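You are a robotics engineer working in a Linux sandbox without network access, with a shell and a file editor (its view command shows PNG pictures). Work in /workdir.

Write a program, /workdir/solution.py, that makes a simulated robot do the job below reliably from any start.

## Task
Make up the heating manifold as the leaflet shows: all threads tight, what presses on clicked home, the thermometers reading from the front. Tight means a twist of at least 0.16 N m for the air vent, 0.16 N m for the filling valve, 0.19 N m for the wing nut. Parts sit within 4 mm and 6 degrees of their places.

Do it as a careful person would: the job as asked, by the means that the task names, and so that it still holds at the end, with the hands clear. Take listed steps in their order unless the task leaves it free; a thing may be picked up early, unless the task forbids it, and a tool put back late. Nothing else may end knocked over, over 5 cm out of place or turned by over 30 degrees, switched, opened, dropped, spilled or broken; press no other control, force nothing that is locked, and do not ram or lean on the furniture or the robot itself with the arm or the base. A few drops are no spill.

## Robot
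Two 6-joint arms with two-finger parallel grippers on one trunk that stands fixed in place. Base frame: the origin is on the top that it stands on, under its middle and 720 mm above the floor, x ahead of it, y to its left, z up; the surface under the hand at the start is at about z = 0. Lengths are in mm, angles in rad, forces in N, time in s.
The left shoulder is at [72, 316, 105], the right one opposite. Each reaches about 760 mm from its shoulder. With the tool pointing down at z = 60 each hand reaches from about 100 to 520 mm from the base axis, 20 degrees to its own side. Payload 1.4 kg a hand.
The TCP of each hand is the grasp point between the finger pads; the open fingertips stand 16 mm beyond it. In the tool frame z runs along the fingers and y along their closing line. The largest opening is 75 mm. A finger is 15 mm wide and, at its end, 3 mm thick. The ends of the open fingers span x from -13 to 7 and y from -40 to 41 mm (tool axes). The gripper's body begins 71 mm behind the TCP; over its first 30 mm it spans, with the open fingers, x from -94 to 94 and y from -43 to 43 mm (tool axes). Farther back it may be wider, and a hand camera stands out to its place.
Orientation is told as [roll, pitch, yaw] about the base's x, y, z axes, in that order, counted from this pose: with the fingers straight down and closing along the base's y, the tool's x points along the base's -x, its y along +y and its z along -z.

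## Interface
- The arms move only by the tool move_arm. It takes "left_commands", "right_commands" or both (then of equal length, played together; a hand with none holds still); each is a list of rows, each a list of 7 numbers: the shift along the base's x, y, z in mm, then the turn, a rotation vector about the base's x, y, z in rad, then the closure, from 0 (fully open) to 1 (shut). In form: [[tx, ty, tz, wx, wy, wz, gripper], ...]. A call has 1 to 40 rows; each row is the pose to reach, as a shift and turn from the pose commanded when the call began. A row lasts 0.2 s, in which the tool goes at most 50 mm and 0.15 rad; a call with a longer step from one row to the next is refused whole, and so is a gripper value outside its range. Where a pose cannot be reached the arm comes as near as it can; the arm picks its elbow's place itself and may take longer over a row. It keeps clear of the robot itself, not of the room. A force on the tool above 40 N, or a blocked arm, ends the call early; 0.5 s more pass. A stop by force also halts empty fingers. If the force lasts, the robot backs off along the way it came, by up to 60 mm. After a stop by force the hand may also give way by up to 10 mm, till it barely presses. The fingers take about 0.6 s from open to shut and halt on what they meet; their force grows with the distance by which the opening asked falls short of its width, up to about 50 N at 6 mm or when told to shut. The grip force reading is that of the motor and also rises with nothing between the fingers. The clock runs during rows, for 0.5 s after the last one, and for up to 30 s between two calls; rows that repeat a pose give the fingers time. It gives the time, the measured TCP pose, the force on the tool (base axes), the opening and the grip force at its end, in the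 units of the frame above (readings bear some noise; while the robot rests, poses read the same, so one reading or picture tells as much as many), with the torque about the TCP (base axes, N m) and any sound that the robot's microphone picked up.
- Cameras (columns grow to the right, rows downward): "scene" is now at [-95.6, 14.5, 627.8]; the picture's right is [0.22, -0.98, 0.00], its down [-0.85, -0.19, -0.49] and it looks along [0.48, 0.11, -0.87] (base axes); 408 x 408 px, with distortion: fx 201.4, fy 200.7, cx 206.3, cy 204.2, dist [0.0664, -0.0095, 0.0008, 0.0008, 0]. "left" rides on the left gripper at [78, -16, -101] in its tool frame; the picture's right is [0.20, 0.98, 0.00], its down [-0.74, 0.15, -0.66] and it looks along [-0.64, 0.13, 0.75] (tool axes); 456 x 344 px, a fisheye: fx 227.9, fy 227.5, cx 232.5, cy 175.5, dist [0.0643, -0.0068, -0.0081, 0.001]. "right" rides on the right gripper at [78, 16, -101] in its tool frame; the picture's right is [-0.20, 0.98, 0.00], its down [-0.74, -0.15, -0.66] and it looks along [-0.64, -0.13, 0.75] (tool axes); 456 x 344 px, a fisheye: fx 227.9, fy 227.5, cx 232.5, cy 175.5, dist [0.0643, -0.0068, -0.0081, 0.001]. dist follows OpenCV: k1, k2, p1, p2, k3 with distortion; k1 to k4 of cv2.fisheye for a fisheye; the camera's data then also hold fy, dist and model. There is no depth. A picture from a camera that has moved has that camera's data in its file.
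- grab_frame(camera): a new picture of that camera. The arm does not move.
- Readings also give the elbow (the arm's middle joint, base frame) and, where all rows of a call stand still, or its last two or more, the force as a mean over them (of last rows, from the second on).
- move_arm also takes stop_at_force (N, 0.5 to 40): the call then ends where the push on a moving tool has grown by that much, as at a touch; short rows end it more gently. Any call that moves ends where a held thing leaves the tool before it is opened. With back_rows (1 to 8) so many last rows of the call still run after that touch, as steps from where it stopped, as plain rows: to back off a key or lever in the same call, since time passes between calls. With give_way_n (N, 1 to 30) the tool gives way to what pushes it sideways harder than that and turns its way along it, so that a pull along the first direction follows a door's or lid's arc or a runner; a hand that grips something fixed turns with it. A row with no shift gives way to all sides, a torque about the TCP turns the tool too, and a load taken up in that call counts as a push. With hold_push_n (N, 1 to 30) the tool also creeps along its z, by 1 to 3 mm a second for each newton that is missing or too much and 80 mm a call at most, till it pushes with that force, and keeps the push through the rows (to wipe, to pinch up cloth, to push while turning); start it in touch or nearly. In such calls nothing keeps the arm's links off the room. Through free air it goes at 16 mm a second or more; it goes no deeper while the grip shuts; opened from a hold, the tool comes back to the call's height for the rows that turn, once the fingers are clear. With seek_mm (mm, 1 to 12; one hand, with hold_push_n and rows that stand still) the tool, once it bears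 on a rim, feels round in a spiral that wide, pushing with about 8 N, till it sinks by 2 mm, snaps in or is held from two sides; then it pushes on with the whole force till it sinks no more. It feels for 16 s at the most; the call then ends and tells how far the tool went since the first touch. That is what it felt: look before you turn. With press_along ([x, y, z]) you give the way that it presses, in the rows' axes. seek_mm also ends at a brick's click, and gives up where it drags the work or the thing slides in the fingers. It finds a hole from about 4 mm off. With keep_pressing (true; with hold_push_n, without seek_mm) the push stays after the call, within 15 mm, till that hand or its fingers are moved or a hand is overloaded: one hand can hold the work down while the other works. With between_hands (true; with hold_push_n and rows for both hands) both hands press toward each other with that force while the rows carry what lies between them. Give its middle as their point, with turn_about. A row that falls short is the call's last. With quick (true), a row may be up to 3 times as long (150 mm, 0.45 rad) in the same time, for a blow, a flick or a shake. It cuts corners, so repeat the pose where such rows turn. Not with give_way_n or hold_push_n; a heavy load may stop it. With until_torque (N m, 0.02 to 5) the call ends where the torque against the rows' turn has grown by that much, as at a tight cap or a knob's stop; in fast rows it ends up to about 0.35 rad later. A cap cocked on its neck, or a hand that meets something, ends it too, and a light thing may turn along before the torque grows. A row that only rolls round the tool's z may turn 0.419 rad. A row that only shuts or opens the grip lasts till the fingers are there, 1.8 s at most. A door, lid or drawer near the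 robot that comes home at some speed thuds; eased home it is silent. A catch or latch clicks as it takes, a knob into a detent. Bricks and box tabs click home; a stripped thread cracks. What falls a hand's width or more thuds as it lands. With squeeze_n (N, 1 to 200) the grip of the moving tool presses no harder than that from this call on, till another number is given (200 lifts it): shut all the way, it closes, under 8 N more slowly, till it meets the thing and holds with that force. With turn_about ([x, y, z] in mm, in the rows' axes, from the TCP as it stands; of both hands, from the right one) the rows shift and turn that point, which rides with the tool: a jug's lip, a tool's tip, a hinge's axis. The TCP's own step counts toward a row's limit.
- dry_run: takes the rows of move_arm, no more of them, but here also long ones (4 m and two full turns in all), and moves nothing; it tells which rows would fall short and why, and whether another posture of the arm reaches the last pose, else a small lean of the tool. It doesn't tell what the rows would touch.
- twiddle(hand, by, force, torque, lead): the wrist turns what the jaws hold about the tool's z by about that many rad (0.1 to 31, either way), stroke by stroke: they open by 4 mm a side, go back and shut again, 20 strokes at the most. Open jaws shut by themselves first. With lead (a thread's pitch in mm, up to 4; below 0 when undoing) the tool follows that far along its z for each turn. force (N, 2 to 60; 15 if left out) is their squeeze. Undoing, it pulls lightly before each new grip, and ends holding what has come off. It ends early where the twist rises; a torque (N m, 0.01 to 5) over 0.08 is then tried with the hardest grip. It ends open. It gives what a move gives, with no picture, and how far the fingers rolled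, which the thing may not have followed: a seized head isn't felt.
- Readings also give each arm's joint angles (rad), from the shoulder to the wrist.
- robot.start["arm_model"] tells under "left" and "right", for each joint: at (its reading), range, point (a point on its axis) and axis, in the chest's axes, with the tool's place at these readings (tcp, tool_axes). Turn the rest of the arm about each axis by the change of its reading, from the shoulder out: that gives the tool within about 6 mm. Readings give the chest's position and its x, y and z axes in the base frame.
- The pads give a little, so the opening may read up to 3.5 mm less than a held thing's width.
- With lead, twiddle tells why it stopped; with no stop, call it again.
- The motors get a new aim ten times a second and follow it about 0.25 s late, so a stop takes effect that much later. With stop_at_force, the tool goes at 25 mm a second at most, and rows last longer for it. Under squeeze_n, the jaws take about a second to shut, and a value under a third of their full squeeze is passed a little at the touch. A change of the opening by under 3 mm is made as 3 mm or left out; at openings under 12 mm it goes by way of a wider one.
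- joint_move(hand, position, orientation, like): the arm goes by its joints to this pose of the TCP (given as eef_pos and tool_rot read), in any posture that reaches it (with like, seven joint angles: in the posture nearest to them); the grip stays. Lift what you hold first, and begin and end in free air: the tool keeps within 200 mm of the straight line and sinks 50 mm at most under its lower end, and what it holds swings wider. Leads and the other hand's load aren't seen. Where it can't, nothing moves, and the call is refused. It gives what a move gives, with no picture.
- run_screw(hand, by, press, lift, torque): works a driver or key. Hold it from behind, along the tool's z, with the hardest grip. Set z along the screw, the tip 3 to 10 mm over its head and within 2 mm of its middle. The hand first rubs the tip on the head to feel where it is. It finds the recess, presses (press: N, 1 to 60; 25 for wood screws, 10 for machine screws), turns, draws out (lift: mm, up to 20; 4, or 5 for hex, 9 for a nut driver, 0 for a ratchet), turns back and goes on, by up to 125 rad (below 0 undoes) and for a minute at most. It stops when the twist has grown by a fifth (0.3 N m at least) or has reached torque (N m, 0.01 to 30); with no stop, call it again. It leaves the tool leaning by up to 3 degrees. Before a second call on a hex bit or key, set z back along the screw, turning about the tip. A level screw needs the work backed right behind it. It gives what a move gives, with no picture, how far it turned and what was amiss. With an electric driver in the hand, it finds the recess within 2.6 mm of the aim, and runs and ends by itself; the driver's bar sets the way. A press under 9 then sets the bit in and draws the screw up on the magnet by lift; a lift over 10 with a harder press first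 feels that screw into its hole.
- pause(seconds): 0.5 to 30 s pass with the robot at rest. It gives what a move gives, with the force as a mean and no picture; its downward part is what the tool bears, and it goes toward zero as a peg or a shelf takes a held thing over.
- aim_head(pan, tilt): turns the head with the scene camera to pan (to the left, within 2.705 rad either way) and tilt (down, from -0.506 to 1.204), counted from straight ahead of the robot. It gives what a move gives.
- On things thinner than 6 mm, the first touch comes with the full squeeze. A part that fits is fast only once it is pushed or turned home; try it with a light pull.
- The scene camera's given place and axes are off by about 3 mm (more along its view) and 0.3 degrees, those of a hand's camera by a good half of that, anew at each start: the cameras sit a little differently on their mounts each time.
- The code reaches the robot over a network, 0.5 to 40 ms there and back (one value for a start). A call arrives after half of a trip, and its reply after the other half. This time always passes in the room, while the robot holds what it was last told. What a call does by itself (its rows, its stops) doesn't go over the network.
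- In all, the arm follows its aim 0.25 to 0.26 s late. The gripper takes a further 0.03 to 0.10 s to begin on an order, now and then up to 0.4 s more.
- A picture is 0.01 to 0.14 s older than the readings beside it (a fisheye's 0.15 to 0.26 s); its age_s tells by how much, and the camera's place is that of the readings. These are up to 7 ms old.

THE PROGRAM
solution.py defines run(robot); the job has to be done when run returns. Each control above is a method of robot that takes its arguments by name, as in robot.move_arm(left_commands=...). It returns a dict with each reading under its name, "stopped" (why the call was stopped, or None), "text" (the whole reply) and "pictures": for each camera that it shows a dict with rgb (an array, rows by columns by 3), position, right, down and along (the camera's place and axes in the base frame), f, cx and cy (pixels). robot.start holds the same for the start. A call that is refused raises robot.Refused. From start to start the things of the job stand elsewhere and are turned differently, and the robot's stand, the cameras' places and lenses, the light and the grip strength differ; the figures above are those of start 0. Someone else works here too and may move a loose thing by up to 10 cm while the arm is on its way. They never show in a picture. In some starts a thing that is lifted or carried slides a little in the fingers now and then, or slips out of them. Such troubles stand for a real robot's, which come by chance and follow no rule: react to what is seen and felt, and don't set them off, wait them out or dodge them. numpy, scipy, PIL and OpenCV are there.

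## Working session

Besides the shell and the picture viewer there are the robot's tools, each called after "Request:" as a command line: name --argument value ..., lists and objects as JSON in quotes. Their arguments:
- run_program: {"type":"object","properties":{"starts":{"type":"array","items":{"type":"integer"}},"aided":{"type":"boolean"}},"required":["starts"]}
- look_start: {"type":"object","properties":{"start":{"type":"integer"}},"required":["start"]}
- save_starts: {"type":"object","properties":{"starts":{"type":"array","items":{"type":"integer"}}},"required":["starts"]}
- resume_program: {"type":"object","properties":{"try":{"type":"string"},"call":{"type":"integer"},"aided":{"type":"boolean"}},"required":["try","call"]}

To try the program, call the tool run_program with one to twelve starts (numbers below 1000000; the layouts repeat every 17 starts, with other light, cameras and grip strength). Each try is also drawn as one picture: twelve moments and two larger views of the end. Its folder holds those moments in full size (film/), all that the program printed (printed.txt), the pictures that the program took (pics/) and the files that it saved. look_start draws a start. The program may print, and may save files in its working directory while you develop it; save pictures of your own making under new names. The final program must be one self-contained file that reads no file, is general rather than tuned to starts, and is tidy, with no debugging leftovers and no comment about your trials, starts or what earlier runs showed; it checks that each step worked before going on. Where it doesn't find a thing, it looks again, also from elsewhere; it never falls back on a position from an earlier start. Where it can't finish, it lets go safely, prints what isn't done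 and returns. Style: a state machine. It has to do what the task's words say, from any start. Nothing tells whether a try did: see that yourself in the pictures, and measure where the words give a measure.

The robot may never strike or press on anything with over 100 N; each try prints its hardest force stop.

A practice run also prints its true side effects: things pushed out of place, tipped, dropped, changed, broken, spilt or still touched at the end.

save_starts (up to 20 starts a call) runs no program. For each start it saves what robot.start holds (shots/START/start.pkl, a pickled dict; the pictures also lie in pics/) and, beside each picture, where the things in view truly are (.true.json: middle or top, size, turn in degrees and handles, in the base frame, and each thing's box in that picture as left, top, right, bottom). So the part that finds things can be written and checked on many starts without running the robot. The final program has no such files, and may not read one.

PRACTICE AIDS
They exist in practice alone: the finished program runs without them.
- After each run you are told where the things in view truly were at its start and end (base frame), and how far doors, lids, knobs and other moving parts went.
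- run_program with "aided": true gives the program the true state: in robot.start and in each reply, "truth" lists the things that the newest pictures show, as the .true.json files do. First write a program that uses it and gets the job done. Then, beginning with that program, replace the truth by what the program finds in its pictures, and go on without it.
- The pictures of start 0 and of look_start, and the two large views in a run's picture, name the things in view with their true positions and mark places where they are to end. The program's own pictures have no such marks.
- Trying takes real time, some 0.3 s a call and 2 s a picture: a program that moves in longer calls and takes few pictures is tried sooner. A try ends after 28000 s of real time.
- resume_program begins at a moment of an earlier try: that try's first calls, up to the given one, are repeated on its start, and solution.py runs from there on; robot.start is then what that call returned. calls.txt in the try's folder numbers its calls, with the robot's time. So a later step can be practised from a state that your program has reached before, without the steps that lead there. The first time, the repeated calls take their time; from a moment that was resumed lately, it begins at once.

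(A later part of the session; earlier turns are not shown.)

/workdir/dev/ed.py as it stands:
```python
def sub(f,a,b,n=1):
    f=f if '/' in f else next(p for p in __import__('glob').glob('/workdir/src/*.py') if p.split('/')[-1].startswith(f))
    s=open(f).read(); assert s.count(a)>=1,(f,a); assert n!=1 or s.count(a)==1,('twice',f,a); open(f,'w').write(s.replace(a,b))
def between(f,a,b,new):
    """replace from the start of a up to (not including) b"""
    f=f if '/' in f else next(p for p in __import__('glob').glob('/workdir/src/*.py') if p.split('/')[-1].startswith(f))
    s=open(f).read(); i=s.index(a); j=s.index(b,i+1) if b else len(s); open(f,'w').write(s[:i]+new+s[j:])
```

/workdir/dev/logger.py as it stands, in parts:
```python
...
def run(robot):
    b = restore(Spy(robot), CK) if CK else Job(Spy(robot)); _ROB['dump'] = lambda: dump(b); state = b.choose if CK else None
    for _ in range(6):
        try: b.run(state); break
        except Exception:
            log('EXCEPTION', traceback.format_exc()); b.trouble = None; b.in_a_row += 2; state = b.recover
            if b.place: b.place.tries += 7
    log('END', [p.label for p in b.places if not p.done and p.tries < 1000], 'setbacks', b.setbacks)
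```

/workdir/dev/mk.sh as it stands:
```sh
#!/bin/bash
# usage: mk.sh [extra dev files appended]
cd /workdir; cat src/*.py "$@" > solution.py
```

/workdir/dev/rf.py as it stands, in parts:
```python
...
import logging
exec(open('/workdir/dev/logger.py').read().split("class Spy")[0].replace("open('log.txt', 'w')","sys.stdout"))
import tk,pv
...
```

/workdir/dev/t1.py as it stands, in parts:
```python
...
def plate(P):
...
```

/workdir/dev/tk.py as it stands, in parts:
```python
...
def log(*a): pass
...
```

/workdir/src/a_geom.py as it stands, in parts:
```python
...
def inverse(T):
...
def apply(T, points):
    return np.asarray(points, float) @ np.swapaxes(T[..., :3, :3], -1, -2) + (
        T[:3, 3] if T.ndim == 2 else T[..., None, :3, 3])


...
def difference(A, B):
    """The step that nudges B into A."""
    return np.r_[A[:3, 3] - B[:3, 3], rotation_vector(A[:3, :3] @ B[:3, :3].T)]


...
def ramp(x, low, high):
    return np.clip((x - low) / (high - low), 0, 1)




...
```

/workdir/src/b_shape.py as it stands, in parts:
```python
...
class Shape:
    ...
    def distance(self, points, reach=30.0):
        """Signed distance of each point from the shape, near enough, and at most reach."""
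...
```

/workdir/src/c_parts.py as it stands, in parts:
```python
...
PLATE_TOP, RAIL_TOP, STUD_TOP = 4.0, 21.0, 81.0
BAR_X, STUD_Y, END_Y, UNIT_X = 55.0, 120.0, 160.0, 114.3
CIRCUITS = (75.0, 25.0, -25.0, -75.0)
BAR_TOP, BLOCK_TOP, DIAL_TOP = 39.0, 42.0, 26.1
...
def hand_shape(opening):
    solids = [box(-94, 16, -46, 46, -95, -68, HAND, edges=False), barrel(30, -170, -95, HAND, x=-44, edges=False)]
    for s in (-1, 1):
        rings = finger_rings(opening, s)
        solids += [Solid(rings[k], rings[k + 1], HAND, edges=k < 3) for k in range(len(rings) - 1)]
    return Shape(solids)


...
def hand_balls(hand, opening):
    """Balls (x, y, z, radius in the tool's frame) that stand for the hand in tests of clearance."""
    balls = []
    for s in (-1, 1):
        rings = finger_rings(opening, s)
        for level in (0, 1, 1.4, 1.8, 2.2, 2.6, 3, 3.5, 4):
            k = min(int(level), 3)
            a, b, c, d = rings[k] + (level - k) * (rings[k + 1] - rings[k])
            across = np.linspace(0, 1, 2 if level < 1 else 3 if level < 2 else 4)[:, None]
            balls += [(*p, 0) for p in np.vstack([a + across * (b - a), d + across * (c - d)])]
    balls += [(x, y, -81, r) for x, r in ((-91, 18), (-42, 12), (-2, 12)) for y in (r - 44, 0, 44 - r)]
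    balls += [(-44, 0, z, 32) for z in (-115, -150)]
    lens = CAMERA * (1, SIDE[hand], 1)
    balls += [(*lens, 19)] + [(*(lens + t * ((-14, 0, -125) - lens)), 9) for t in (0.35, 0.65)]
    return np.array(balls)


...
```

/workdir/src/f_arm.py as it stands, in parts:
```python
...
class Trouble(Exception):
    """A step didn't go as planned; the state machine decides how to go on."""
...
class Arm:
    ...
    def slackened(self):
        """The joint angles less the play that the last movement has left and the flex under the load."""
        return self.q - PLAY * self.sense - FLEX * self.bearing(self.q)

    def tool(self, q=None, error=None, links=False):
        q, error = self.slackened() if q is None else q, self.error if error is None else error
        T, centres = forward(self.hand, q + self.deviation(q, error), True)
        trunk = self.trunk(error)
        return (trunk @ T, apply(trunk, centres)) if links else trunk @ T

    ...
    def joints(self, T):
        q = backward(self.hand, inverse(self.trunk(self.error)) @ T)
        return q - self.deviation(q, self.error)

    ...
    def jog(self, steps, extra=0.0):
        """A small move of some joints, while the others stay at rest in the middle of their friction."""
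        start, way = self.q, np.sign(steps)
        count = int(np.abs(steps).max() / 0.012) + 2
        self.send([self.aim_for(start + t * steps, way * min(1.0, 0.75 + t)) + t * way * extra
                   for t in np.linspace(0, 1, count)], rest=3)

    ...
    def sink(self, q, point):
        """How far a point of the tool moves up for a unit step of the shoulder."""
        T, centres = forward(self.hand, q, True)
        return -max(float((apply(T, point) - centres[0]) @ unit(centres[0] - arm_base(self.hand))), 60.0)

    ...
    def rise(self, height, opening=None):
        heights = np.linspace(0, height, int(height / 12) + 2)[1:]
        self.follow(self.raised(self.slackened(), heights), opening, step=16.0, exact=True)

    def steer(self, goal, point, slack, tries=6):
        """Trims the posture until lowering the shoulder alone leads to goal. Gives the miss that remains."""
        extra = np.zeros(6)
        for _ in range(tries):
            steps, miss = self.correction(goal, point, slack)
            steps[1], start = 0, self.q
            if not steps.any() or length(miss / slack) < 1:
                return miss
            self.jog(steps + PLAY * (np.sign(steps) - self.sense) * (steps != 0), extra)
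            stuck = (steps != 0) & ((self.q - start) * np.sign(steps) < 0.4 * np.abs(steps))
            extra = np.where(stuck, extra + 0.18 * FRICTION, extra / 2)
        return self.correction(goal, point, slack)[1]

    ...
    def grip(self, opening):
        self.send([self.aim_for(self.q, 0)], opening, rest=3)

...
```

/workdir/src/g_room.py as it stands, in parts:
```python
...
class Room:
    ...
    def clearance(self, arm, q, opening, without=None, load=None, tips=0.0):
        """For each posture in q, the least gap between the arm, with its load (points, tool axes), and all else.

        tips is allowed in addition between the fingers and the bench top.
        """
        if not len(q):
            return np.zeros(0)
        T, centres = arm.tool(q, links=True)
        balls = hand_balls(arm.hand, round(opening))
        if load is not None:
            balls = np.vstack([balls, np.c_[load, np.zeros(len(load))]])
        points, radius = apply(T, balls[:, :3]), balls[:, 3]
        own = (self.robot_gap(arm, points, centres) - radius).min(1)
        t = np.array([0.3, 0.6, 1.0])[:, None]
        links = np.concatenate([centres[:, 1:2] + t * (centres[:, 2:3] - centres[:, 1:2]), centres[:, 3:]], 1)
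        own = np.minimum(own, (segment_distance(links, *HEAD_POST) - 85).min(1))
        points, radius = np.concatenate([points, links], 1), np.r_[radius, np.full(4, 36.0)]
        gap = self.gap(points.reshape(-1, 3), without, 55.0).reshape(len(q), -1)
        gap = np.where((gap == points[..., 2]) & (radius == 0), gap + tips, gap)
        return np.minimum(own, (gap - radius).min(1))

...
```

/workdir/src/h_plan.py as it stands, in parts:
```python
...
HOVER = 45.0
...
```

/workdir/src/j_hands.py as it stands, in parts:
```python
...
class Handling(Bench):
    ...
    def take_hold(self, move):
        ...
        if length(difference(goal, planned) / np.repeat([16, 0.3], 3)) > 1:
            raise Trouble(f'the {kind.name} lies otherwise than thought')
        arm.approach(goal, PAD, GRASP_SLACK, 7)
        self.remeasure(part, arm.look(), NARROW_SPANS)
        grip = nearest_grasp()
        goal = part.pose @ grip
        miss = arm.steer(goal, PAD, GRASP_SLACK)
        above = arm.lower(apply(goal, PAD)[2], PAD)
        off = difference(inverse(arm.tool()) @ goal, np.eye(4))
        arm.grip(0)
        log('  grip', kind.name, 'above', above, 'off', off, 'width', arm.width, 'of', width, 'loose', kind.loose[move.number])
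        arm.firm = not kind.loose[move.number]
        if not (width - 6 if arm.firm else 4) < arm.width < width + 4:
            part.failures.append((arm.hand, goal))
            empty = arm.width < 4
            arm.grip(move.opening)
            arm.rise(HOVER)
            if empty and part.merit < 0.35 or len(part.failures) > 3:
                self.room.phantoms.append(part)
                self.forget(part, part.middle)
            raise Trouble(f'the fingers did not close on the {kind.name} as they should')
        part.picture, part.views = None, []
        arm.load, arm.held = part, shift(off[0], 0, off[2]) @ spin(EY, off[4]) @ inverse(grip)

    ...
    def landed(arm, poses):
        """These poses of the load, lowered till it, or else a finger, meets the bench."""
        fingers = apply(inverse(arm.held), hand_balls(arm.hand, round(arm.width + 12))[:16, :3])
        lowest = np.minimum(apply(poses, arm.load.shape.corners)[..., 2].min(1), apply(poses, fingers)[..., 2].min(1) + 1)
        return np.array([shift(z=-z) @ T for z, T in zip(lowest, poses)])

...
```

```bash
cd /workdir; cp -r src bak/src_2050; cat > /tmp/e.py <<'E'
from ed import *
sub('c_', """            balls += [(*p, 0) for p in np.vstack([a + across * (b - a), d + across * (c - d)])]
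""", """            balls += [(*p, 0) for p in [*(a + across * (b - a)), *(d + across * (c - d))] + [(a + d) / 2] * (level > 2)]
""")
sub('c_', """CIRCUITS = (75.0""", """STUD_TIPS = np.array([(0, y, STUD_TOP) for y in (-STUD_Y, STUD_Y)])
CIRCUITS = (75.0""")
sub('g_', """        t = np.array([0.3, 0.6, 1.0])[:, None]
""", """        if self.plate is not None:
            studs = apply(inverse(T) @ self.plate.pose, STUD_TIPS).reshape(-1, 3)
            gap = hand_shape(round(opening)).distance(studs, 65.0) - 4 - 5 * ramp(-studs[:, 2], 25, 45)
            own = np.minimum(own, gap.reshape(len(q), -1).min(1))
        t = np.array([0.3, 0.6, 1.0])[:, None]
""")
sub('j_', """        fingers = apply(inverse(arm.held), hand_balls(arm.hand, round(arm.width + 12))[:16, :3])
""", """        balls = hand_balls(arm.hand, round(arm.width + 12))
        fingers = apply(inverse(arm.held), balls[balls[:, 2] > -2, :3])
""")
sub('f_', """                return miss
            self.jog(""", """                return miss
            below = (goal - self.tool(self.slackened() + steps))[2] @ (*point, 1)
            steps[1] = (below > -1) * (below + 3) / self.sink(self.q, point)
            self.jog(""")
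sub('j_', """        off = difference(inverse(arm.tool()) @ goal, np.eye(4))
        arm.grip(0)
""", """        off = difference(inverse(arm.tool()) @ goal, np.eye(4))
        if above > 6:
            log('  blocked', kind.name, 'above', above, 'F', arm.push)
            part.failures.append((arm.hand, goal))
            self.planner.barred.append((arm, arm.joints(goal)))
            arm.rise(HOVER - min(above, 25))
            raise Trouble(f'the hand does not get down to the {kind.name}')
        arm.grip(0)
""")
sub('/workdir/dev/logger.py', "'setbacks', b.setbacks)", "'setbacks', b.setbacks, 'cpu', time.process_time(), 'rss', __import__('resource').getrusage(0).ru_maxrss // 1024)")
E
PYTHONPATH=dev python3 /tmp/e.py; dev/mk.sh dev/logger.py; cd dev; cat tk.py | head -12; cat p1.py; time timeout 400 python3 p1.py 17:7
```

```text
import sys,glob,pickle,time,json,os
sys.path.insert(0,'/workdir/dev')
from vw import sheet,up
import numpy as np
np.set_printoptions(precision=3,suppress=True,linewidth=220)
def log(*a): pass
for _f in sorted(glob.glob('/workdir/src/*.py')): exec(compile(open(_f).read(),_f,'exec'))
def overlay(pic,items,s=3,crop=None,flip=True,others=(),ground=WOOD,allv=False):
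    im=up(pic.rgb.astype(np.uint8),s).copy();UV=[]
    for sh,T in items:
        oth=[x for x in items if x[0] is not sh or x[1] is not T]+list(others)
        if allv:
"""offline planner test on surveyed layouts"""
from pv import *
def goals(plate): return [(p.kind.name,p.pose(Body(None,plate))) for p in leaflet_places()]
def test(st,L):
    s0=pickle.load(open(f'/workdir/shots/{st%17}/start.pkl','rb'));b=Bench(type('R',(),dict(start=s0)));room=b.room
    room.plate=Body(b.plate,L['plate']);room.leaflet=Body(LEAFLET,L['leaflet']);room.parts=[Body(KINDS[p[0]].shape,p[1],KINDS[p[0]],1) for p in L['parts']]
    for a in b.arms: a.q=PARKED.copy()
    out=['shadow: '+' '.join('%s %d'%(p.kind.name,d) for p in room.parts for d in [room.from_bars(apply(p.pose,p.kind.hull)).min()] if d<32)]
    for n,goal in goals(L['plate']):
        C=[p for p in room.parts if p.kind.name==n and p.place is None]
        if not C: out.append(n+' none');continue
        part=C[0];txt=n+' (%d,%d)'%tuple(part.middle[:2]);t=time.time()
        for k in range(5):
            m=b.planner.plan(part,goal)
            if m is None: txt+=' FAIL';break
            m.final=m.stops is None;m.targets=goal@part.kind.turns if m.final else np.array([shift(z=-apply(T,part.shape.corners)[:,2].min())@T for T in m.stops]);G=part.kind.grasps[m.number];i,c=b.planner.placing(m.arm,part,m.targets,G,part.kind.widths[m.number],m.final)
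            if i is None: txt+=' NOPLACE';break
            i=m.targets[i]
            txt+=' | %s %.1f t%d>%d'%(m.arm.hand[0],m.cost,np.degrees(np.arccos(-(part.pose@G)[2,2])),np.degrees(np.arccos(-(i@G)[2,2])))+'L'*int(part.kind.loose[m.number]);part.pose=i;part.pose=part.settled(part.middle+EZ)
            if m.final: break
            txt+=' (%d,%d)'%tuple(part.middle[:2])
        part.pose=goal;part.place=1;out.append(txt+' %.0fs'%(time.time()-t))
    return out
if __name__=='__main__':
    for a in sys.argv[1:]:
        r,st=a.split(':');print(a);print('\n'.join(test(int(st),pickle.load(open(rundir(r,int(st))+'/state.pkl','rb')))))
17:7
shadow: clamp 31 actuator 0 flow meter 25
control unit (584,302) | l 7.1 t37>37 0s
red bar (191,205) | l 6.2 t15>14 (230,250) | l 1.4 t29>29 0s
blue bar (247,-249) | r 0.7 t22>22 0s
clamp (416,-339) | r 0.2 t7>7 0s
clamp (502,-398) | r 0.5 t22>22 0s
wing nut (454,-560) | r 6.4 t37>45 (429,-524) | r 0.1 t0>0 2s
wing nut (604,-280) | r 16.2 t29>30 (455,-475) | r 8.1 t22>45 (453,-476) | r 0.7 t14>14 4s
flow meter (324,190) | l 0.5 t22>22 0s
flow meter (298,283) | l 0.7 t22>22 0s
flow meter (356,440) | l 14.0 t0>0 (255,350) | l 9.8 t37>45 (208,175) | r 0.4 t14>14 1s
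flow meter (340,360) | l 4.6 t0>0 (205,125) | r 0.2 t7>7 1s
actuator (343,-252) | r 17.7 t0>0L (255,-325) | r 5.9 t38>52 (255,-325) | r 0.2 t7>7 3s
actuator (148,-494) | r 6.5 t30>52 (130,-499) | r 0.1 t7>7 1s
actuator (358,-340) | r 8.7 t23>52 (304,-350) | r 0.1 t7>7 1s
actuator (335,-536) | r 8.1 t45>37 (305,-499) | r 0.1 t7>7 1s
red thermometer (518,197) | l 0.2 t7>7 0s
blue thermometer (428,240) | l 0.2 t7>7 0s
filling valve (443,327) | l 9.9 t0>0 (380,350) | l 5.9 t37>52 (205,175) | r 0.1 t7>7 2s
air vent (582,419) | l 9.3 t40>52 (205,125) | r 0.3 t0>0 1s
real	0m17.645s
user	0m16.492s
sys	0m1.352s
```

```bash
cd /workdir; df -h /workdir /tmp | cat; du -sh runs; free -m; sed -n '/^KINDS/,$p' src/c_parts.py | cut -c1-190; sed -n '/^class Kind/,/^def finger_rings/p' src/c_parts.py | cut -c1-190
```

```text
Filesystem      Size  Used Avail Use% Mounted on
/dev/vda        252G  4.4G   77G   6% /
/dev/vda        252G  4.4G   77G   6% /
2.8G	runs
               total        used        free      shared  buff/cache   available
Mem:            3984         349        3471          13         394        3635
Swap:              0           0           0
KINDS = {kind.name: kind for kind in (
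    bar_kind('red bar', RED, 7.5), bar_kind('blue bar', BLUE, 11.7),
    Kind('control unit', 1, unit_solids(), [((0, 0, 33), DARK)], [((0, 0, 22), pi / 2, 44, 10)], 'press', 2, 6.3,
         weight=2.2),
    Kind('clamp', 2, clamp_solids(), [((0, 0, 17), GREY)], [((0, 0, 15), 0, 20, 8)], 'lay', 2, 23.5),
    Kind('actuator', 4, ACTUATOR, [((0, 0, 27), WHITE)], [((0, 0, 28), None, 40, 9)], 'press', 24, 8.3, [1.58], 3),
    thermometer_kind('red thermometer', RED), thermometer_kind('blue thermometer', BLUE),
    Kind('air vent', 1, VENT, [((0, 0, 30), BRASS)], [((0, 0, 31), None, 33, 9)], 'screw', 24, 9.7, [1.58], 1.5),
    Kind('filling valve', 1, VALVE, [((0, 0, 33), BLUE)], [((0, 0, 32), None, 30, 8)], 'screw', 24, 9.7, [pi / 2], 2),
    Kind('flow meter', 4, METER, [((0, 0, 9), RED)], [((0, 0, 12.5), None, 28, 7)], 'press', 24, 8.3, [1.71], 2),
    Kind('wing nut', 2, nut_solids(), [((0, 0, 8), CHROME)], [((0, 0, 16.8), 0, 44, 5), ((0, 0, 7.5), pi / 2, 18, 5)],
         'screw', 24, 17, [2.0, pi / 2], 4))}
class Kind:
    """One sort of part: its shape, how it can lie, where it can be held, and how it is joined.

    keys are points with a telling colour, patches its red and blue pieces. holds are (point, azimuth of the closing
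    line, width, depth); the azimuth is None where the part is round. turns is the number of ways round that it may sit,
    entry how deep it goes onto its place. leans are the tilts of its axis in which it can lie, the usual one last, and
    topple is the tilt, in steps of GRASP_STEP, from which it just rights itself when it is stood up. margin is the
    least gap between the fingers and what stands out beside a hold.
    """

    def __init__(self, name, count, solids, keys, holds, joint, turns, entry, leans=(), topple=0.0, weight=0.6, margin=0.0):
        self.name, self.count, self.keys, self.joint, self.entry = name, count, keys, joint, entry
        self.shape, self.weight = Shape(solids, 1.5 if leans else 2.5), weight
        self.size = self.shape.high - self.shape.low
        self.middle = np.array([0, 0, self.size[2] / 2])
        self.skin = self.shape.skin(260)
        self.patches = [self.shape.skin(80, list(run)) for colour, run in
                        itertools.groupby(range(len(solids)), lambda k: solids[k].colour) if colour in (RED, BLUE)]
        self.round = holds[0][1] is None
        self.turns = np.array([spin(EZ, 2 * pi * k / turns) for k in range(turns)])
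        self.alike, self.dial = self.round and turns > 1, self.round and turns == 1
        self.mix_ups = [np.eye(4)] + [spin(EZ, pi)] * (turns == 1 and not self.round)
        self.rests = [np.eye(4)]
        for lean in leans:
            lying = spin(EY, lean) @ shift(z=-self.middle[2])
            self.rests.append(shift(z=-apply(lying, self.shape.corners)[:, 2].min()) @ lying)
        self.leaning_costs = 4 * (np.arange(math.ceil(topple) + 1) / max(topple, 1)) ** 1.5
        self.hull = spread_out(np.vstack([self.shape.corners[::3], self.skin[0]]), 150, 7)
        self._list_grasps(holds, margin)

    def _list_grasps(self, holds, margin):
        """Tool poses in the part's frame. Those that differ only by a turn of a round part share a family.

        A loose grasp takes a lying part from any side, or a long one askew; it is only good for fetching a far part.
        first is the first grasp of each family, steeper the family that is one step nearer to the part's axis.
        """
        def clear(G, width):
            return self.shape.distance(apply(G, hand_balls('right', width + 5 + 2 * margin)[:, :3])).min() > margin

        lies = len(self.rests) > 1
        rows, steps, around, skin = [], 18 if lies else 8, np.arange(24) * pi / 12, self.shape.skin(2000)[0]
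        for (point, azimuth, width, depth), k in itertools.product(holds, range(-steps, steps + 1)):
            family = len(rows)
            for a in around if azimuth is None else (azimuth, azimuth + pi):
                G = grasp(point, a, k * GRASP_STEP, depth)
                if self.round or clear(G, width):
                    rows.append((G, width, family if self.alike else len(rows), False))
        point, azimuth, _, depth = holds[0]
        if lies:
            point, depth, azimuths, rolls = apply(self.rests[-1], self.middle), 6, around, (0, -0.15, 0.15)
        else:
            azimuths, rolls = () if self.round else (azimuth, azimuth + pi), (-0.45, -0.3, -0.15, 0.15, 0.3, 0.45)
        for a, tilt, roll in itertools.product(azimuths, 0.855 * np.sin(np.linspace(-1.4, 1.4, 15)), rolls):
            G = inverse(self.rests[-1]) @ grasp(point, a, tilt, depth, roll)
            p = apply(inverse(G), skin)
            width = 2 * math.ceil(np.abs(p[(np.abs(p[:, 0]) < (30 if lies else 7)) & (p[:, 2] < FINGERTIP + 2), 1]).max() - 0.3)
            lift = max(0.0, 1 - apply(self.rests[-1] @ G, hand_balls('right', width + 16)[:8, :3])[:, 2].min())
            if width < OPEN - 14 and lift < 4 and (lies or clear(G, width)):
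                rows.append((inverse(self.rests[-1]) @ shift(z=lift) @ self.rests[-1] @ G, width, len(rows), True))
        self.grasps, self.widths, family, self.loose = (np.array(column) for column in zip(*rows))
        _, self.first, self.family = np.unique(family, return_index=True, return_inverse=True)
        self.steeper = np.arange(len(self.first))
        if lies:
            firm = np.nonzero(~self.loose[self.first])[0]
            axes = self.grasps[self.first[firm], :3, :3]
            tilted = axes @ np.array([rotation(EY * -np.sign(round(R[2, 0], 6)) * GRASP_STEP) for R in axes])
            self.steeper[firm] = firm[np.linalg.norm(tilted[:, None] - axes, axis=(2, 3)).argmin(1)]

    def levelled(self, T):
        """The same pose, but for a turn about the part's own axis that can't be seen."""
        if abs(T[2, 2]) > 0.7 or not (self.round or T[2, 0] > 0):
            return T
        return T @ spin(EZ, math.atan2(-T[2, 1], -T[2, 0]) if self.round else pi)


SIDE = {'right': 1, 'left': -1}
OPEN = 75.0
FINGERTIP, GRASP_STEP = 15.0, pi / 24
FINGER = ((14.2, -3.2, 7.1, -0.3, 2.7), (7.5, -11.8, 6.7, 0.0, 4.0), (-11.1, -28.6, 6.7, 0.9, 6.3),
          (-44.2, -56.1, 7.2, 2.4, 17.8), (-68.0, -85.0, 10.0, 3.0, 23.0))
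TOOL_DOWN = np.diag([-1.0, 1.0, -1.0])
CAMERA = np.array([86.0, 17.0, -110.0])


def finger_rings(opening, s):
```

Request:
run_program --starts '[9,12,13,14,15,16,17,19,21,23,24,28]'

```text
start 9: the simulator could not run this start; take another

start 12: the simulator could not run this start; take another

start 13: the program ran to its end; ended at 3829 s after 2078 calls; force stops 0; side effects: none; picture: runs/018_start13/film.png
truly, at the start (base frame, mm): red-ended bar middle [256.0, 167.0, 26.0], turned -90.0 degrees; blue-ended bar middle [244.0, -285.0, 26.0], turned -90.0 degrees; clamp middle [422.0, -343.0, 9.0], turned 6.0 degrees; clamp middle [511.0, -345.0, 9.0], turned 8.0 degrees; control unit middle [154.0, 182.0, 17.0], turned 62.0 degrees; wing nut middle [263.0, -518.0, 9.0], turned -23.0 degrees; wing nut middle [672.0, -411.0, 9.0], turned -49.0 degrees; flow meter middle [325.0, 199.0, 28.0], turned -113.0 degrees; flow meter middle [400.0, 224.0, 28.0], turned -99.0 degrees; flow meter middle [463.0, 278.0, 28.0], turned -117.0 degrees; flow meter middle [366.0, 350.0, 28.0], turned -60.0 degrees; actuator middle [342.0, -265.0, 20.0], turned 136.0 degrees; actuator middle [152.0, -228.0, 20.0], turned 77.0 degrees; actuator middle [323.0, -344.0, 20.0], turned 33.0 degrees; actuator middle [334.0, -459.0, 20.0], turned 46.0 degrees; red thermometer middle [413.0, 158.0, 13.0], turned -64.0 degrees
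truly, at the end (base frame, mm): red-ended bar middle [445.0, -42.0, 45.0], turned -91.0 degrees; blue-ended bar middle [335.0, -40.0, 45.0], turned -91.0 degrees; clamp middle [397.0, -169.0, 55.0], turned -90.0 degrees; clamp middle [400.0, 69.0, 56.0], turned 91.0 degrees; control unit middle [512.0, -51.0, 21.0], turned 89.0 degrees; wing nut middle [397.0, -170.0, 75.0], turned -71.0 degrees; wing nut middle [668.0, -378.0, 9.0], turned -168.0 degrees; flow meter middle [455.0, 24.0, 86.0], turned -87.0 degrees; flow meter middle [454.0, -26.0, 86.0], turned 125.0 degrees; flow meter middle [453.0, -76.0, 86.0], turned -79.0 degrees; flow meter middle [453.0, -126.0, 86.0], turned 28.0 degrees; actuator middle [343.0, -24.0, 83.0], turned 24.0 degrees; actuator middle [343.0, -74.0, 83.0], turned 81.0 degrees; actuator middle [342.0, -124.0, 83.0], turned 165.0 degrees; actuator middle [344.0, 26.0, 83.0], turned -130.0 degrees; red thermometer middle [456.0, 109.0, 74.0], turned -91.0 degrees
trouble: the red thermometer lies otherwise than thought
done: control unit
done: red bar
done: blue bar
done: right clamp
done: left clamp
done: right wing nut
trouble: the right arm was stopped (stopped in row 9 (right hand): the held thing left the tool; the commanded pose is now the measured one)
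trouble: the left arm has no clear way
trouble: the right arm has no clear way
trouble: the right arm has no clear way
trouble: the left arm has no clear way
trouble: the left arm has no clear way
trouble: the right arm has no clear way
trouble: the left arm has no clear way
trouble: the left arm has no clear way
trouble: the left arm has no clear way
done: flow meter 1
done: flow meter 2
done: flow meter 3
done: flow meter 4
done: actuator 1
done: actuator 2
done: actuator 3
done: actuator 4
done: red thermometer
trouble: the blue thermometer lies otherwise than thought
done: blue thermometer
done: filling valve
done: air vent
not done: left wing nut

start 14: the simulator could not run this start; take another

start 15: the program ran to its end; ended at 5859 s after 3307 calls; force stops 0; side effects: wj vent on the floor; picture: runs/018_start15/film.png
truly, at the start (base frame, mm): red-ended bar middle [224.0, 94.0, 26.0], turned -98.0 degrees; blue-ended bar middle [210.0, -344.0, 26.0], turned -92.0 degrees; clamp middle [463.0, -554.0, 9.0], turned -87.0 degrees; clamp middle [524.0, -405.0, 9.0], turned -21.0 degrees; control unit middle [589.0, 144.0, 17.0], turned 163.0 degrees; wing nut middle [220.0, -618.0, 9.0], turned 139.0 degrees; flow meter middle [377.0, 79.0, 12.0], turned -22.0 degrees; flow meter middle [340.0, 135.0, 28.0], turned -91.0 degrees; flow meter middle [314.0, 209.0, 28.0], turned -113.0 degrees; flow meter middle [313.0, 314.0, 28.0], turned -108.0 degrees; actuator middle [333.0, -541.0, 20.0], turned -90.0 degrees; actuator middle [325.0, -420.0, 20.0], turned 46.0 degrees; red thermometer middle [467.0, 58.0, 13.0], turned -67.0 degrees; blue thermometer middle [405.0, 180.0, 13.0], turned -70.0 degrees; air vent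 middle [562.0, 283.0, 16.0], turned 157.0 degrees; filling valve middle [474.0, 216.0, 15.0], turned 17.0 degrees
truly, at the end (base frame, mm): red-ended bar middle [445.0, -138.0, 45.0], turned -90.0 degrees; blue-ended bar middle [336.0, -137.0, 45.0], turned -90.0 degrees; clamp middle [399.0, -29.0, 55.0], turned -90.0 degrees; clamp middle [398.0, -269.0, 55.0], turned -91.0 degrees; control unit middle [513.0, -149.0, 21.0], turned 90.0 degrees; wing nut middle [399.0, -29.0, 75.0], turned -81.0 degrees; wing nut middle [399.0, -269.0, 75.0], turned -73.0 degrees; flow meter middle [454.0, -222.0, 86.0], turned -127.0 degrees; flow meter middle [454.0, -72.0, 86.0], turned -61.0 degrees; flow meter middle [454.0, -122.0, 86.0], turned -67.0 degrees; flow meter middle [454.0, -172.0, 86.0], turned 9.0 degrees; actuator middle [344.0, -71.0, 83.0], turned 178.0 degrees; actuator middle [344.0, -121.0, 83.0], turned -148.0 degrees; actuator middle [344.0, -171.0, 83.0], turned 172.0 degrees; actuator middle [344.0, -221.0, 83.0], turned -40.0 degrees; red thermometer middle [454.0, 13.0, 74.0], turned -90.0 degrees
trouble: the red thermometer lies otherwise than thought
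trouble: the control unit lies otherwise than thought
done: control unit
done: red bar
done: blue bar
done: right clamp
trouble: the fingers did not close on the clamp as they should
trouble: the clamp is not where it was
done: right wing nut
trouble: the wing nut does not go onto its place
done: left wing nut
done: flow meter 1
done: flow meter 2
done: flow meter 3
trouble: the left arm has no clear way
trouble: the left arm has no clear way
trouble: the left arm has no clear way
done: flow meter 4
done: actuator 1
done: actuator 2
done: actuator 3
done: actuator 4
done: red thermometer
done: blue thermometer
trouble: the left arm was stopped (stopped in row 7 (left hand): the held thing left the tool; the commanded pose is now the measured one)
trouble: the fingers did not close on the air vent as they should
trouble: the left arm was stopped (stopped in row 6 (left hand): the held thing left the tool; the commanded pose is now the measured one)
done: filling valve
trouble: the air vent is not where it was
trouble: the fingers did not close on the air vent as they should
trouble: the air vent is not where it was
not done: left clamp, air vent

start 16: the program did not end by itself; ended at 165 s after 104 calls; force stops 0; side effects: none; picture: runs/018_start16/film.png
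truly, at the start (base frame, mm): red-ended bar middle [194.0, 185.0, 26.0], turned -97.0 degrees; blue-ended bar middle [215.0, -220.0, 26.0], turned -84.0 degrees; clamp middle [488.0, -366.0, 9.0], turned 129.0 degrees; clamp middle [393.0, -493.0, 9.0], turned -91.0 degrees; control unit middle [595.0, 261.0, 17.0], turned -51.0 degrees; wing nut middle [370.0, -367.0, 9.0], turned -38.0 degrees; flow meter middle [290.0, 203.0, 28.0], turned -96.0 degrees; flow meter middle [359.0, 160.0, 28.0], turned -104.0 degrees; flow meter middle [312.0, 329.0, 28.0], turned -112.0 degrees; flow meter middle [277.0, 424.0, 12.0], turned 91.0 degrees; actuator middle [373.0, -434.0, 20.0], turned 82.0 degrees; actuator middle [626.0, -340.0, 20.0], turned 99.0 degrees; actuator middle [534.0, -252.0, 20.0], turned 129.0 degrees; actuator middle [389.0, -563.0, 20.0], turned -163.0 degrees; red thermometer middle [422.0, 159.0, 13.0], turned -127.0 degrees; blue thermometer middle [440.0, 296.0, 13.0], turned -68.0 degrees
truly, at the end (base frame, mm): red-ended bar middle [194.0, 185.0, 26.0], turned -97.0 degrees; blue-ended bar middle [215.0, -220.0, 26.0], turned -84.0 degrees; clamp middle [488.0, -366.0, 9.0], turned 129.0 degrees; clamp middle [393.0, -493.0, 9.0], turned -91.0 degrees; control unit middle [595.0, 261.0, 17.0], turned -51.0 degrees; wing nut middle [581.0, -484.0, 9.0], turned 180.0 degrees; wing nut middle [370.0, -367.0, 9.0], turned -38.0 degrees; flow meter middle [290.0, 203.0, 28.0], turned -96.0 degrees; flow meter middle [359.0, 160.0, 28.0], turned -104.0 degrees; flow meter middle [312.0, 329.0, 28.0], turned -112.0 degrees; flow meter middle [277.0, 424.0, 12.0], turned 91.0 degrees; actuator middle [373.0, -434.0, 20.0], turned 82.0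 degrees; actuator middle [626.0, -340.0, 20.0], turned 99.0 degrees; actuator middle [534.0, -252.0, 20.0], turned 129.0 degrees; actuator middle [389.0, -563.0, 20.0], turned -163.0 degrees; red thermometer middle [422.0, 159.0, 13.0], turned -127.0 degrees

start 17: the program did not end by itself; ended at 168 s after 111 calls; force stops 0; side effects: none; picture: runs/018_start17/film.png
truly, at the start (base frame, mm): red-ended bar middle [202.0, 432.0, 26.0], turned -78.0 degrees; blue-ended bar middle [109.0, 13.0, 26.0], turned -93.0 degrees; clamp middle [449.0, -227.0, 9.0], turned 5.0 degrees; clamp middle [505.0, -210.0, 9.0], turned -170.0 degrees; control unit middle [576.0, 375.0, 17.0], turned -169.0 degrees; wing nut middle [279.0, -251.0, 9.0], turned 54.0 degrees; wing nut middle [351.0, -192.0, 9.0], turned -136.0 degrees; flow meter middle [394.0, 242.0, 28.0], turned -68.0 degrees; flow meter middle [304.0, 242.0, 28.0], turned -82.0 degrees; flow meter middle [455.0, 278.0, 28.0], turned -86.0 degrees; flow meter middle [380.0, 436.0, 28.0], turned -64.0 degrees; actuator middle [224.0, -174.0, 20.0], turned 118.0 degrees; actuator middle [557.0, -421.0, 20.0], turned -146.0 degrees; actuator middle [324.0, -416.0, 20.0], turned 114.0 degrees; actuator middle [420.0, -413.0, 20.0], turned 158.0 degrees; red thermometer middle [521.0, 276.0, 13.0], turned -65.0 degrees
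truly, at the end (base frame, mm): red-ended bar middle [202.0, 432.0, 26.0], turned -78.0 degrees; blue-ended bar middle [109.0, 13.0, 26.0], turned -93.0 degrees; clamp middle [449.0, -227.0, 9.0], turned 5.0 degrees; clamp middle [505.0, -210.0, 9.0], turned -170.0 degrees; control unit middle [576.0, 375.0, 17.0], turned -169.0 degrees; wing nut middle [279.0, -251.0, 9.0], turned 54.0 degrees; wing nut middle [351.0, -192.0, 9.0], turned -136.0 degrees; flow meter middle [394.0, 242.0, 28.0], turned -68.0 degrees; flow meter middle [304.0, 242.0, 28.0], turned -82.0 degrees; flow meter middle [455.0, 278.0, 28.0], turned -86.0 degrees; flow meter middle [380.0, 436.0, 28.0], turned -64.0 degrees; actuator middle [224.0, -174.0, 20.0], turned 118.0 degrees; actuator middle [557.0, -421.0, 20.0], turned -146.0 degrees; actuator middle [324.0, -416.0, 20.0], turned 114.0 degrees; actuator middle [420.0, -413.0, 20.0], turned 158.0 degrees; red thermometer middle [521.0, 276.0, 13.0], turned -65.0 degrees

start 19: the simulator could not run this start; take another

start 21: the simulator could not run this start; take another

start 23: the program ran to its end; ended at 5972 s after 3322 calls; force stops 0; side effects: none; picture: runs/018_start23/film.png
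truly, at the start (base frame, mm): red-ended bar middle [223.0, 170.0, 26.0], turned 82.0 degrees; blue-ended bar middle [213.0, -277.0, 26.0], turned -101.0 degrees; clamp middle [579.0, -350.0, 9.0], turned -33.0 degrees; clamp middle [384.0, -467.0, 9.0], turned -94.0 degrees; control unit middle [524.0, 174.0, 17.0], turned 116.0 degrees; wing nut middle [486.0, -529.0, 9.0], turned 68.0 degrees; wing nut middle [602.0, -463.0, 9.0], turned -60.0 degrees; flow meter middle [348.0, 146.0, 28.0], turned -90.0 degrees; flow meter middle [383.0, 221.0, 28.0], turned -117.0 degrees; flow meter middle [441.0, 228.0, 28.0], turned -114.0 degrees; flow meter middle [426.0, 386.0, 12.0], turned -54.0 degrees; actuator middle [442.0, -315.0, 20.0], turned 82.0 degrees; actuator middle [334.0, -318.0, 20.0], turned -92.0 degrees; actuator middle [469.0, -403.0, 20.0], turned 111.0 degrees; actuator middle [365.0, -410.0, 20.0], turned -168.0 degrees; red thermometer middle [410.0, 157.0, 13.0], turned -81.0 degrees
truly, at the end (base frame, mm): red-ended bar middle [445.0, -41.0, 45.0], turned -90.0 degrees; blue-ended bar middle [336.0, -37.0, 45.0], turned -90.0 degrees; clamp middle [398.0, -167.0, 55.0], turned -91.0 degrees; clamp middle [399.0, 72.0, 55.0], turned -91.0 degrees; control unit middle [513.0, -48.0, 21.0], turned 90.0 degrees; wing nut middle [398.0, -167.0, 75.0], turned -71.0 degrees; wing nut middle [400.0, 73.0, 75.0], turned 143.0 degrees; flow meter middle [453.0, -75.0, 86.0], turned -51.0 degrees; flow meter middle [454.0, 25.0, 86.0], turned 154.0 degrees; flow meter middle [454.0, -25.0, 86.0], turned -73.0 degrees; flow meter middle [453.0, -125.0, 86.0], turned -145.0 degrees; actuator middle [344.0, -121.0, 83.0], turned 125.0 degrees;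 actuator middle [344.0, 29.0, 83.0], turned -64.0 degrees; actuator middle [344.0, -21.0, 83.0], turned 14.0 degrees; actuator middle [344.0, -71.0, 83.0], turned -98.0 degrees; red thermometer middle [455.0, 110.0, 74.0], turned -91.0 degrees
done: control unit
done: red bar
done: blue bar
trouble: the clamp does not go onto its place
trouble: the clamp does not go onto its place
done: right clamp
done: left clamp
trouble: the hand does not get down to the wing nut
done: right wing nut
trouble: the right arm was stopped (stopped in row 3 (right hand): the held thing left the tool; the commanded pose is now the measured one)
done: left wing nut
done: flow meter 1
done: flow meter 2
done: flow meter 3
done: flow meter 4
done: actuator 1
done: actuator 2
done: actuator 3
done: actuator 4
done: red thermometer
done: blue thermometer
trouble: the fingers did not close on the filling valve as they should
done: air vent
not done: filling valve

start 24: the simulator could not run this start; take another

start 28: the program ran to its end; ended at 4125 s after 2268 calls; force stops 0; side effects: none; picture: runs/018_start28/film.png
truly, at the start (base frame, mm): red-ended bar middle [213.0, 48.0, 26.0], turned 82.0 degrees; blue-ended bar middle [248.0, -354.0, 26.0], turned -89.0 degrees; clamp middle [401.0, -613.0, 9.0], turned -18.0 degrees; clamp middle [519.0, -401.0, 9.0], turned 2.0 degrees; control unit middle [568.0, 175.0, 17.0], turned -80.0 degrees; wing nut middle [337.0, -643.0, 9.0], turned 12.0 degrees; flow meter middle [346.0, 94.0, 28.0], turned -64.0 degrees; flow meter middle [409.0, 79.0, 28.0], turned -101.0 degrees; flow meter middle [377.0, 165.0, 28.0], turned -119.0 degrees; flow meter middle [414.0, 275.0, 12.0], turned -171.0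 degrees; actuator middle [134.0, -220.0, 20.0], turned 137.0 degrees; actuator middle [708.0, -431.0, 20.0], turned 62.0 degrees; actuator middle [385.0, -378.0, 20.0], turned 94.0 degrees; actuator middle [263.0, -636.0, 20.0], turned 68.0 degrees; red thermometer middle [509.0, 63.0, 13.0], turned -99.0 degrees; blue thermometer middle [498.0, 139.0, 13.0], turned -77.0 degrees
truly, at the end (base frame, mm): red-ended bar middle [445.0, -143.0, 45.0], turned -90.0 degrees; blue-ended bar middle [335.0, -141.0, 45.0], turned -90.0 degrees; clamp middle [399.0, -29.0, 55.0], turned 88.0 degrees; clamp middle [398.0, -270.0, 55.0], turned -90.0 degrees; control unit middle [513.0, -150.0, 21.0], turned -90.0 degrees; wing nut middle [400.0, -29.0, 75.0], turned 130.0 degrees; flow meter middle [454.0, -77.0, 86.0], turned -3.0 degrees; flow meter middle [454.0, -177.0, 86.0], turned -90.0 degrees; flow meter middle [454.0, -127.0, 86.0], turned -95.0 degrees; flow meter middle [453.0, -227.0, 86.0], turned 63.0 degrees; actuator middle [344.0, -175.0, 83.0], turned 149.0 degrees; actuator middle [344.0, -225.0, 83.0], turned 178.0 degrees; actuator middle [344.0, -75.0, 83.0], turned 115.0 degrees; actuator middle [344.0, -125.0, 83.0], turned -166.0 degrees; red thermometer middle [455.0, 8.0, 74.0], turned -88.0 degrees; blue thermometer middle [344.0, 10.0, 74.0], turned -90.0 degrees
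trouble: the clamp lies otherwise than thought
done: control unit
done: red bar
done: blue bar
done: right clamp
done: left clamp
done: right wing nut
trouble: the fingers did not close on the wing nut as they should
trouble: the wing nut lies otherwise than thought
trouble: the fingers did not close on the wing nut as they should
trouble: the wing nut lies otherwise than thought
trouble: there is no room to turn the wing nut
done: left wing nut
done: flow meter 1
done: flow meter 2
done: flow meter 3
done: flow meter 4
done: actuator 1
done: actuator 2
trouble: the right arm has no clear way
trouble: the left arm has no clear way
trouble: the left arm was stopped (it fell short)
trouble: the left arm has no clear way
trouble: the right arm has no clear way
trouble: the right arm has no clear way
done: actuator 3
done: actuator 4
done: red thermometer
done: blue thermometer
trouble: the fingers did not close on the filling valve as they should
trouble: the left arm has no clear way
done: air vent
not done: filling valve
```

```bash
cd /workdir; head -12 v/mon.txt; tail -3 v/mon.txt; for s in 13 15 23 28; do tail -1 runs/018_start$s/log.txt; done; tail -3 runs/018_start16/log.txt; cat runs/018_start16/printed.txt | tail -5; ls runs | grep 018
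```

```text
3829 2078 END ['left wing nut'] setbacks 12 cpu 691 rss 757
5859 3307 END ['left clamp', 'air vent'] setbacks 14 cpu 924 rss 678
5972 3322 END ['filling valve'] setbacks 5 cpu 811 rss 711
4125 2268 END ['filling valve'] setbacks 14 cpu 591 rss 661
   0   0 STATE survey
018_start12
018_start13
018_start14
018_start15
018_start16
018_start17
018_start19
018_start21
018_start23
018_start24
018_start28
018_start9head: cannot open 'v/mon.txt' for reading: No such file or directory
tail: cannot open 'v/mon.txt' for reading: No such file or directory
```

```bash
cd /workdir; for s in 9 12 14 16 17 19 21 24; do echo "== $s: $(ls runs/018_start$s | tr '\n' ' ')"; tail -n 2 runs/018_start$s/printed.txt 2>/dev/null; done; ls -la --time-style=full-iso runs/018_start23 | head -40 | cut -c24-; dmesg 2>/dev/null | tail -15; uptime; ls /tmp | head -30
```

```text
== 9: calls.pkl log.txt pics pics.pkl printed.txt solution.py 
== 12: calls.pkl log.txt pics pics.pkl printed.txt solution.py 
== 14: calls.pkl log.txt pics pics.pkl printed.txt solution.py 
== 16: calls.pkl calls.txt film film.png log.txt pics pics.pkl printed.txt solution.py 
== 17: calls.pkl calls.txt film film.png log.txt pics pics.pkl printed.txt solution.py 
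== 19: calls.pkl log.txt pics pics.pkl printed.txt solution.py 
== 21: calls.pkl log.txt pics pics.pkl printed.txt solution.py 
== 24: calls.pkl log.txt pics pics.pkl printed.txt solution.py 

nt     4096 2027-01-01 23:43:50.068781810 +0000 .
nt     4096 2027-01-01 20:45:14.904329862 +0000 ..
nt  6147942 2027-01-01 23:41:35.296776126 +0000 calls.pkl
nt    76186 1970-01-01 00:00:00.000000000 +0000 calls.txt
nt 34499926 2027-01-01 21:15:35.232406641 +0000 ck_0351.bin
nt 34499812 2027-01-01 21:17:26.584411337 +0000 ck_0403.bin
nt 34498962 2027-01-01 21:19:47.480417280 +0000 ck_0460.bin
nt 34498966 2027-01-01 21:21:09.148420725 +0000 ck_0496.bin
nt 34499069 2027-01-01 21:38:29.292464596 +0000 ck_0859.bin
nt 34499439 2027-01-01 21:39:57.532468318 +0000 ck_0887.bin
nt 34499675 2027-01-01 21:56:10.688509364 +0000 ck_1256.bin
nt 34499716 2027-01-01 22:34:00.288605092 +0000 ck_2048.bin
nt 34499794 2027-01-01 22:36:46.920612120 +0000 ck_2082.bin
nt 34500749 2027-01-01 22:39:25.416618805 +0000 ck_2117.bin
nt 34500723 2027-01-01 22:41:12.720623331 +0000 ck_2153.bin
nt 34500671 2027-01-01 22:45:13.212633475 +0000 ck_2231.bin
nt 34500774 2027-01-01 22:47:56.468640361 +0000 ck_2286.bin
nt 33309363 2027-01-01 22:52:17.208651358 +0000 ck_2364.bin
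nt 33310320 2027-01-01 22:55:04.820658428 +0000 ck_2419.bin
nt 33310131 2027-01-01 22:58:28.696667027 +0000 ck_2497.bin
nt 33310211 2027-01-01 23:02:22.048676869 +0000 ck_2550.bin
nt 33310309 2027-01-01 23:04:26.272682109 +0000 ck_2583.bin
nt 33312884 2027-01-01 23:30:56.480749181 +0000 ck_2949.bin
nt     4096 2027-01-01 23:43:47.940781720 +0000 film
nt  1342932 1970-01-01 00:00:00.000000000 +0000 film.png
nt   144056 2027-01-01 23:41:35.300776126 +0000 log.txt
nt    36864 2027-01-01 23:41:29.268775871 +0000 pics
nt 42711847 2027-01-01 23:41:29.296775872 +0000 pics.pkl
nt      708 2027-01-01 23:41:35.300776126 +0000 printed.txt
nt   142348 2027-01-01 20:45:13.490159189 +0000 solution.py
nt     5840 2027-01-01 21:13:56.968823476 +0000 state.pkl
 00:33:42 up 14:57,  0 users,  load average: 0.00, 0.00, 0.00
a.txt
bash_jobs.1000
bash_tool_b43158df-186f-4078-9d38-cbc0acc092c9
e.py
e1.py
e2.py
f0.txt
line_io_timeout_responses
log.txt
pics.pkl
prof
y.py
```

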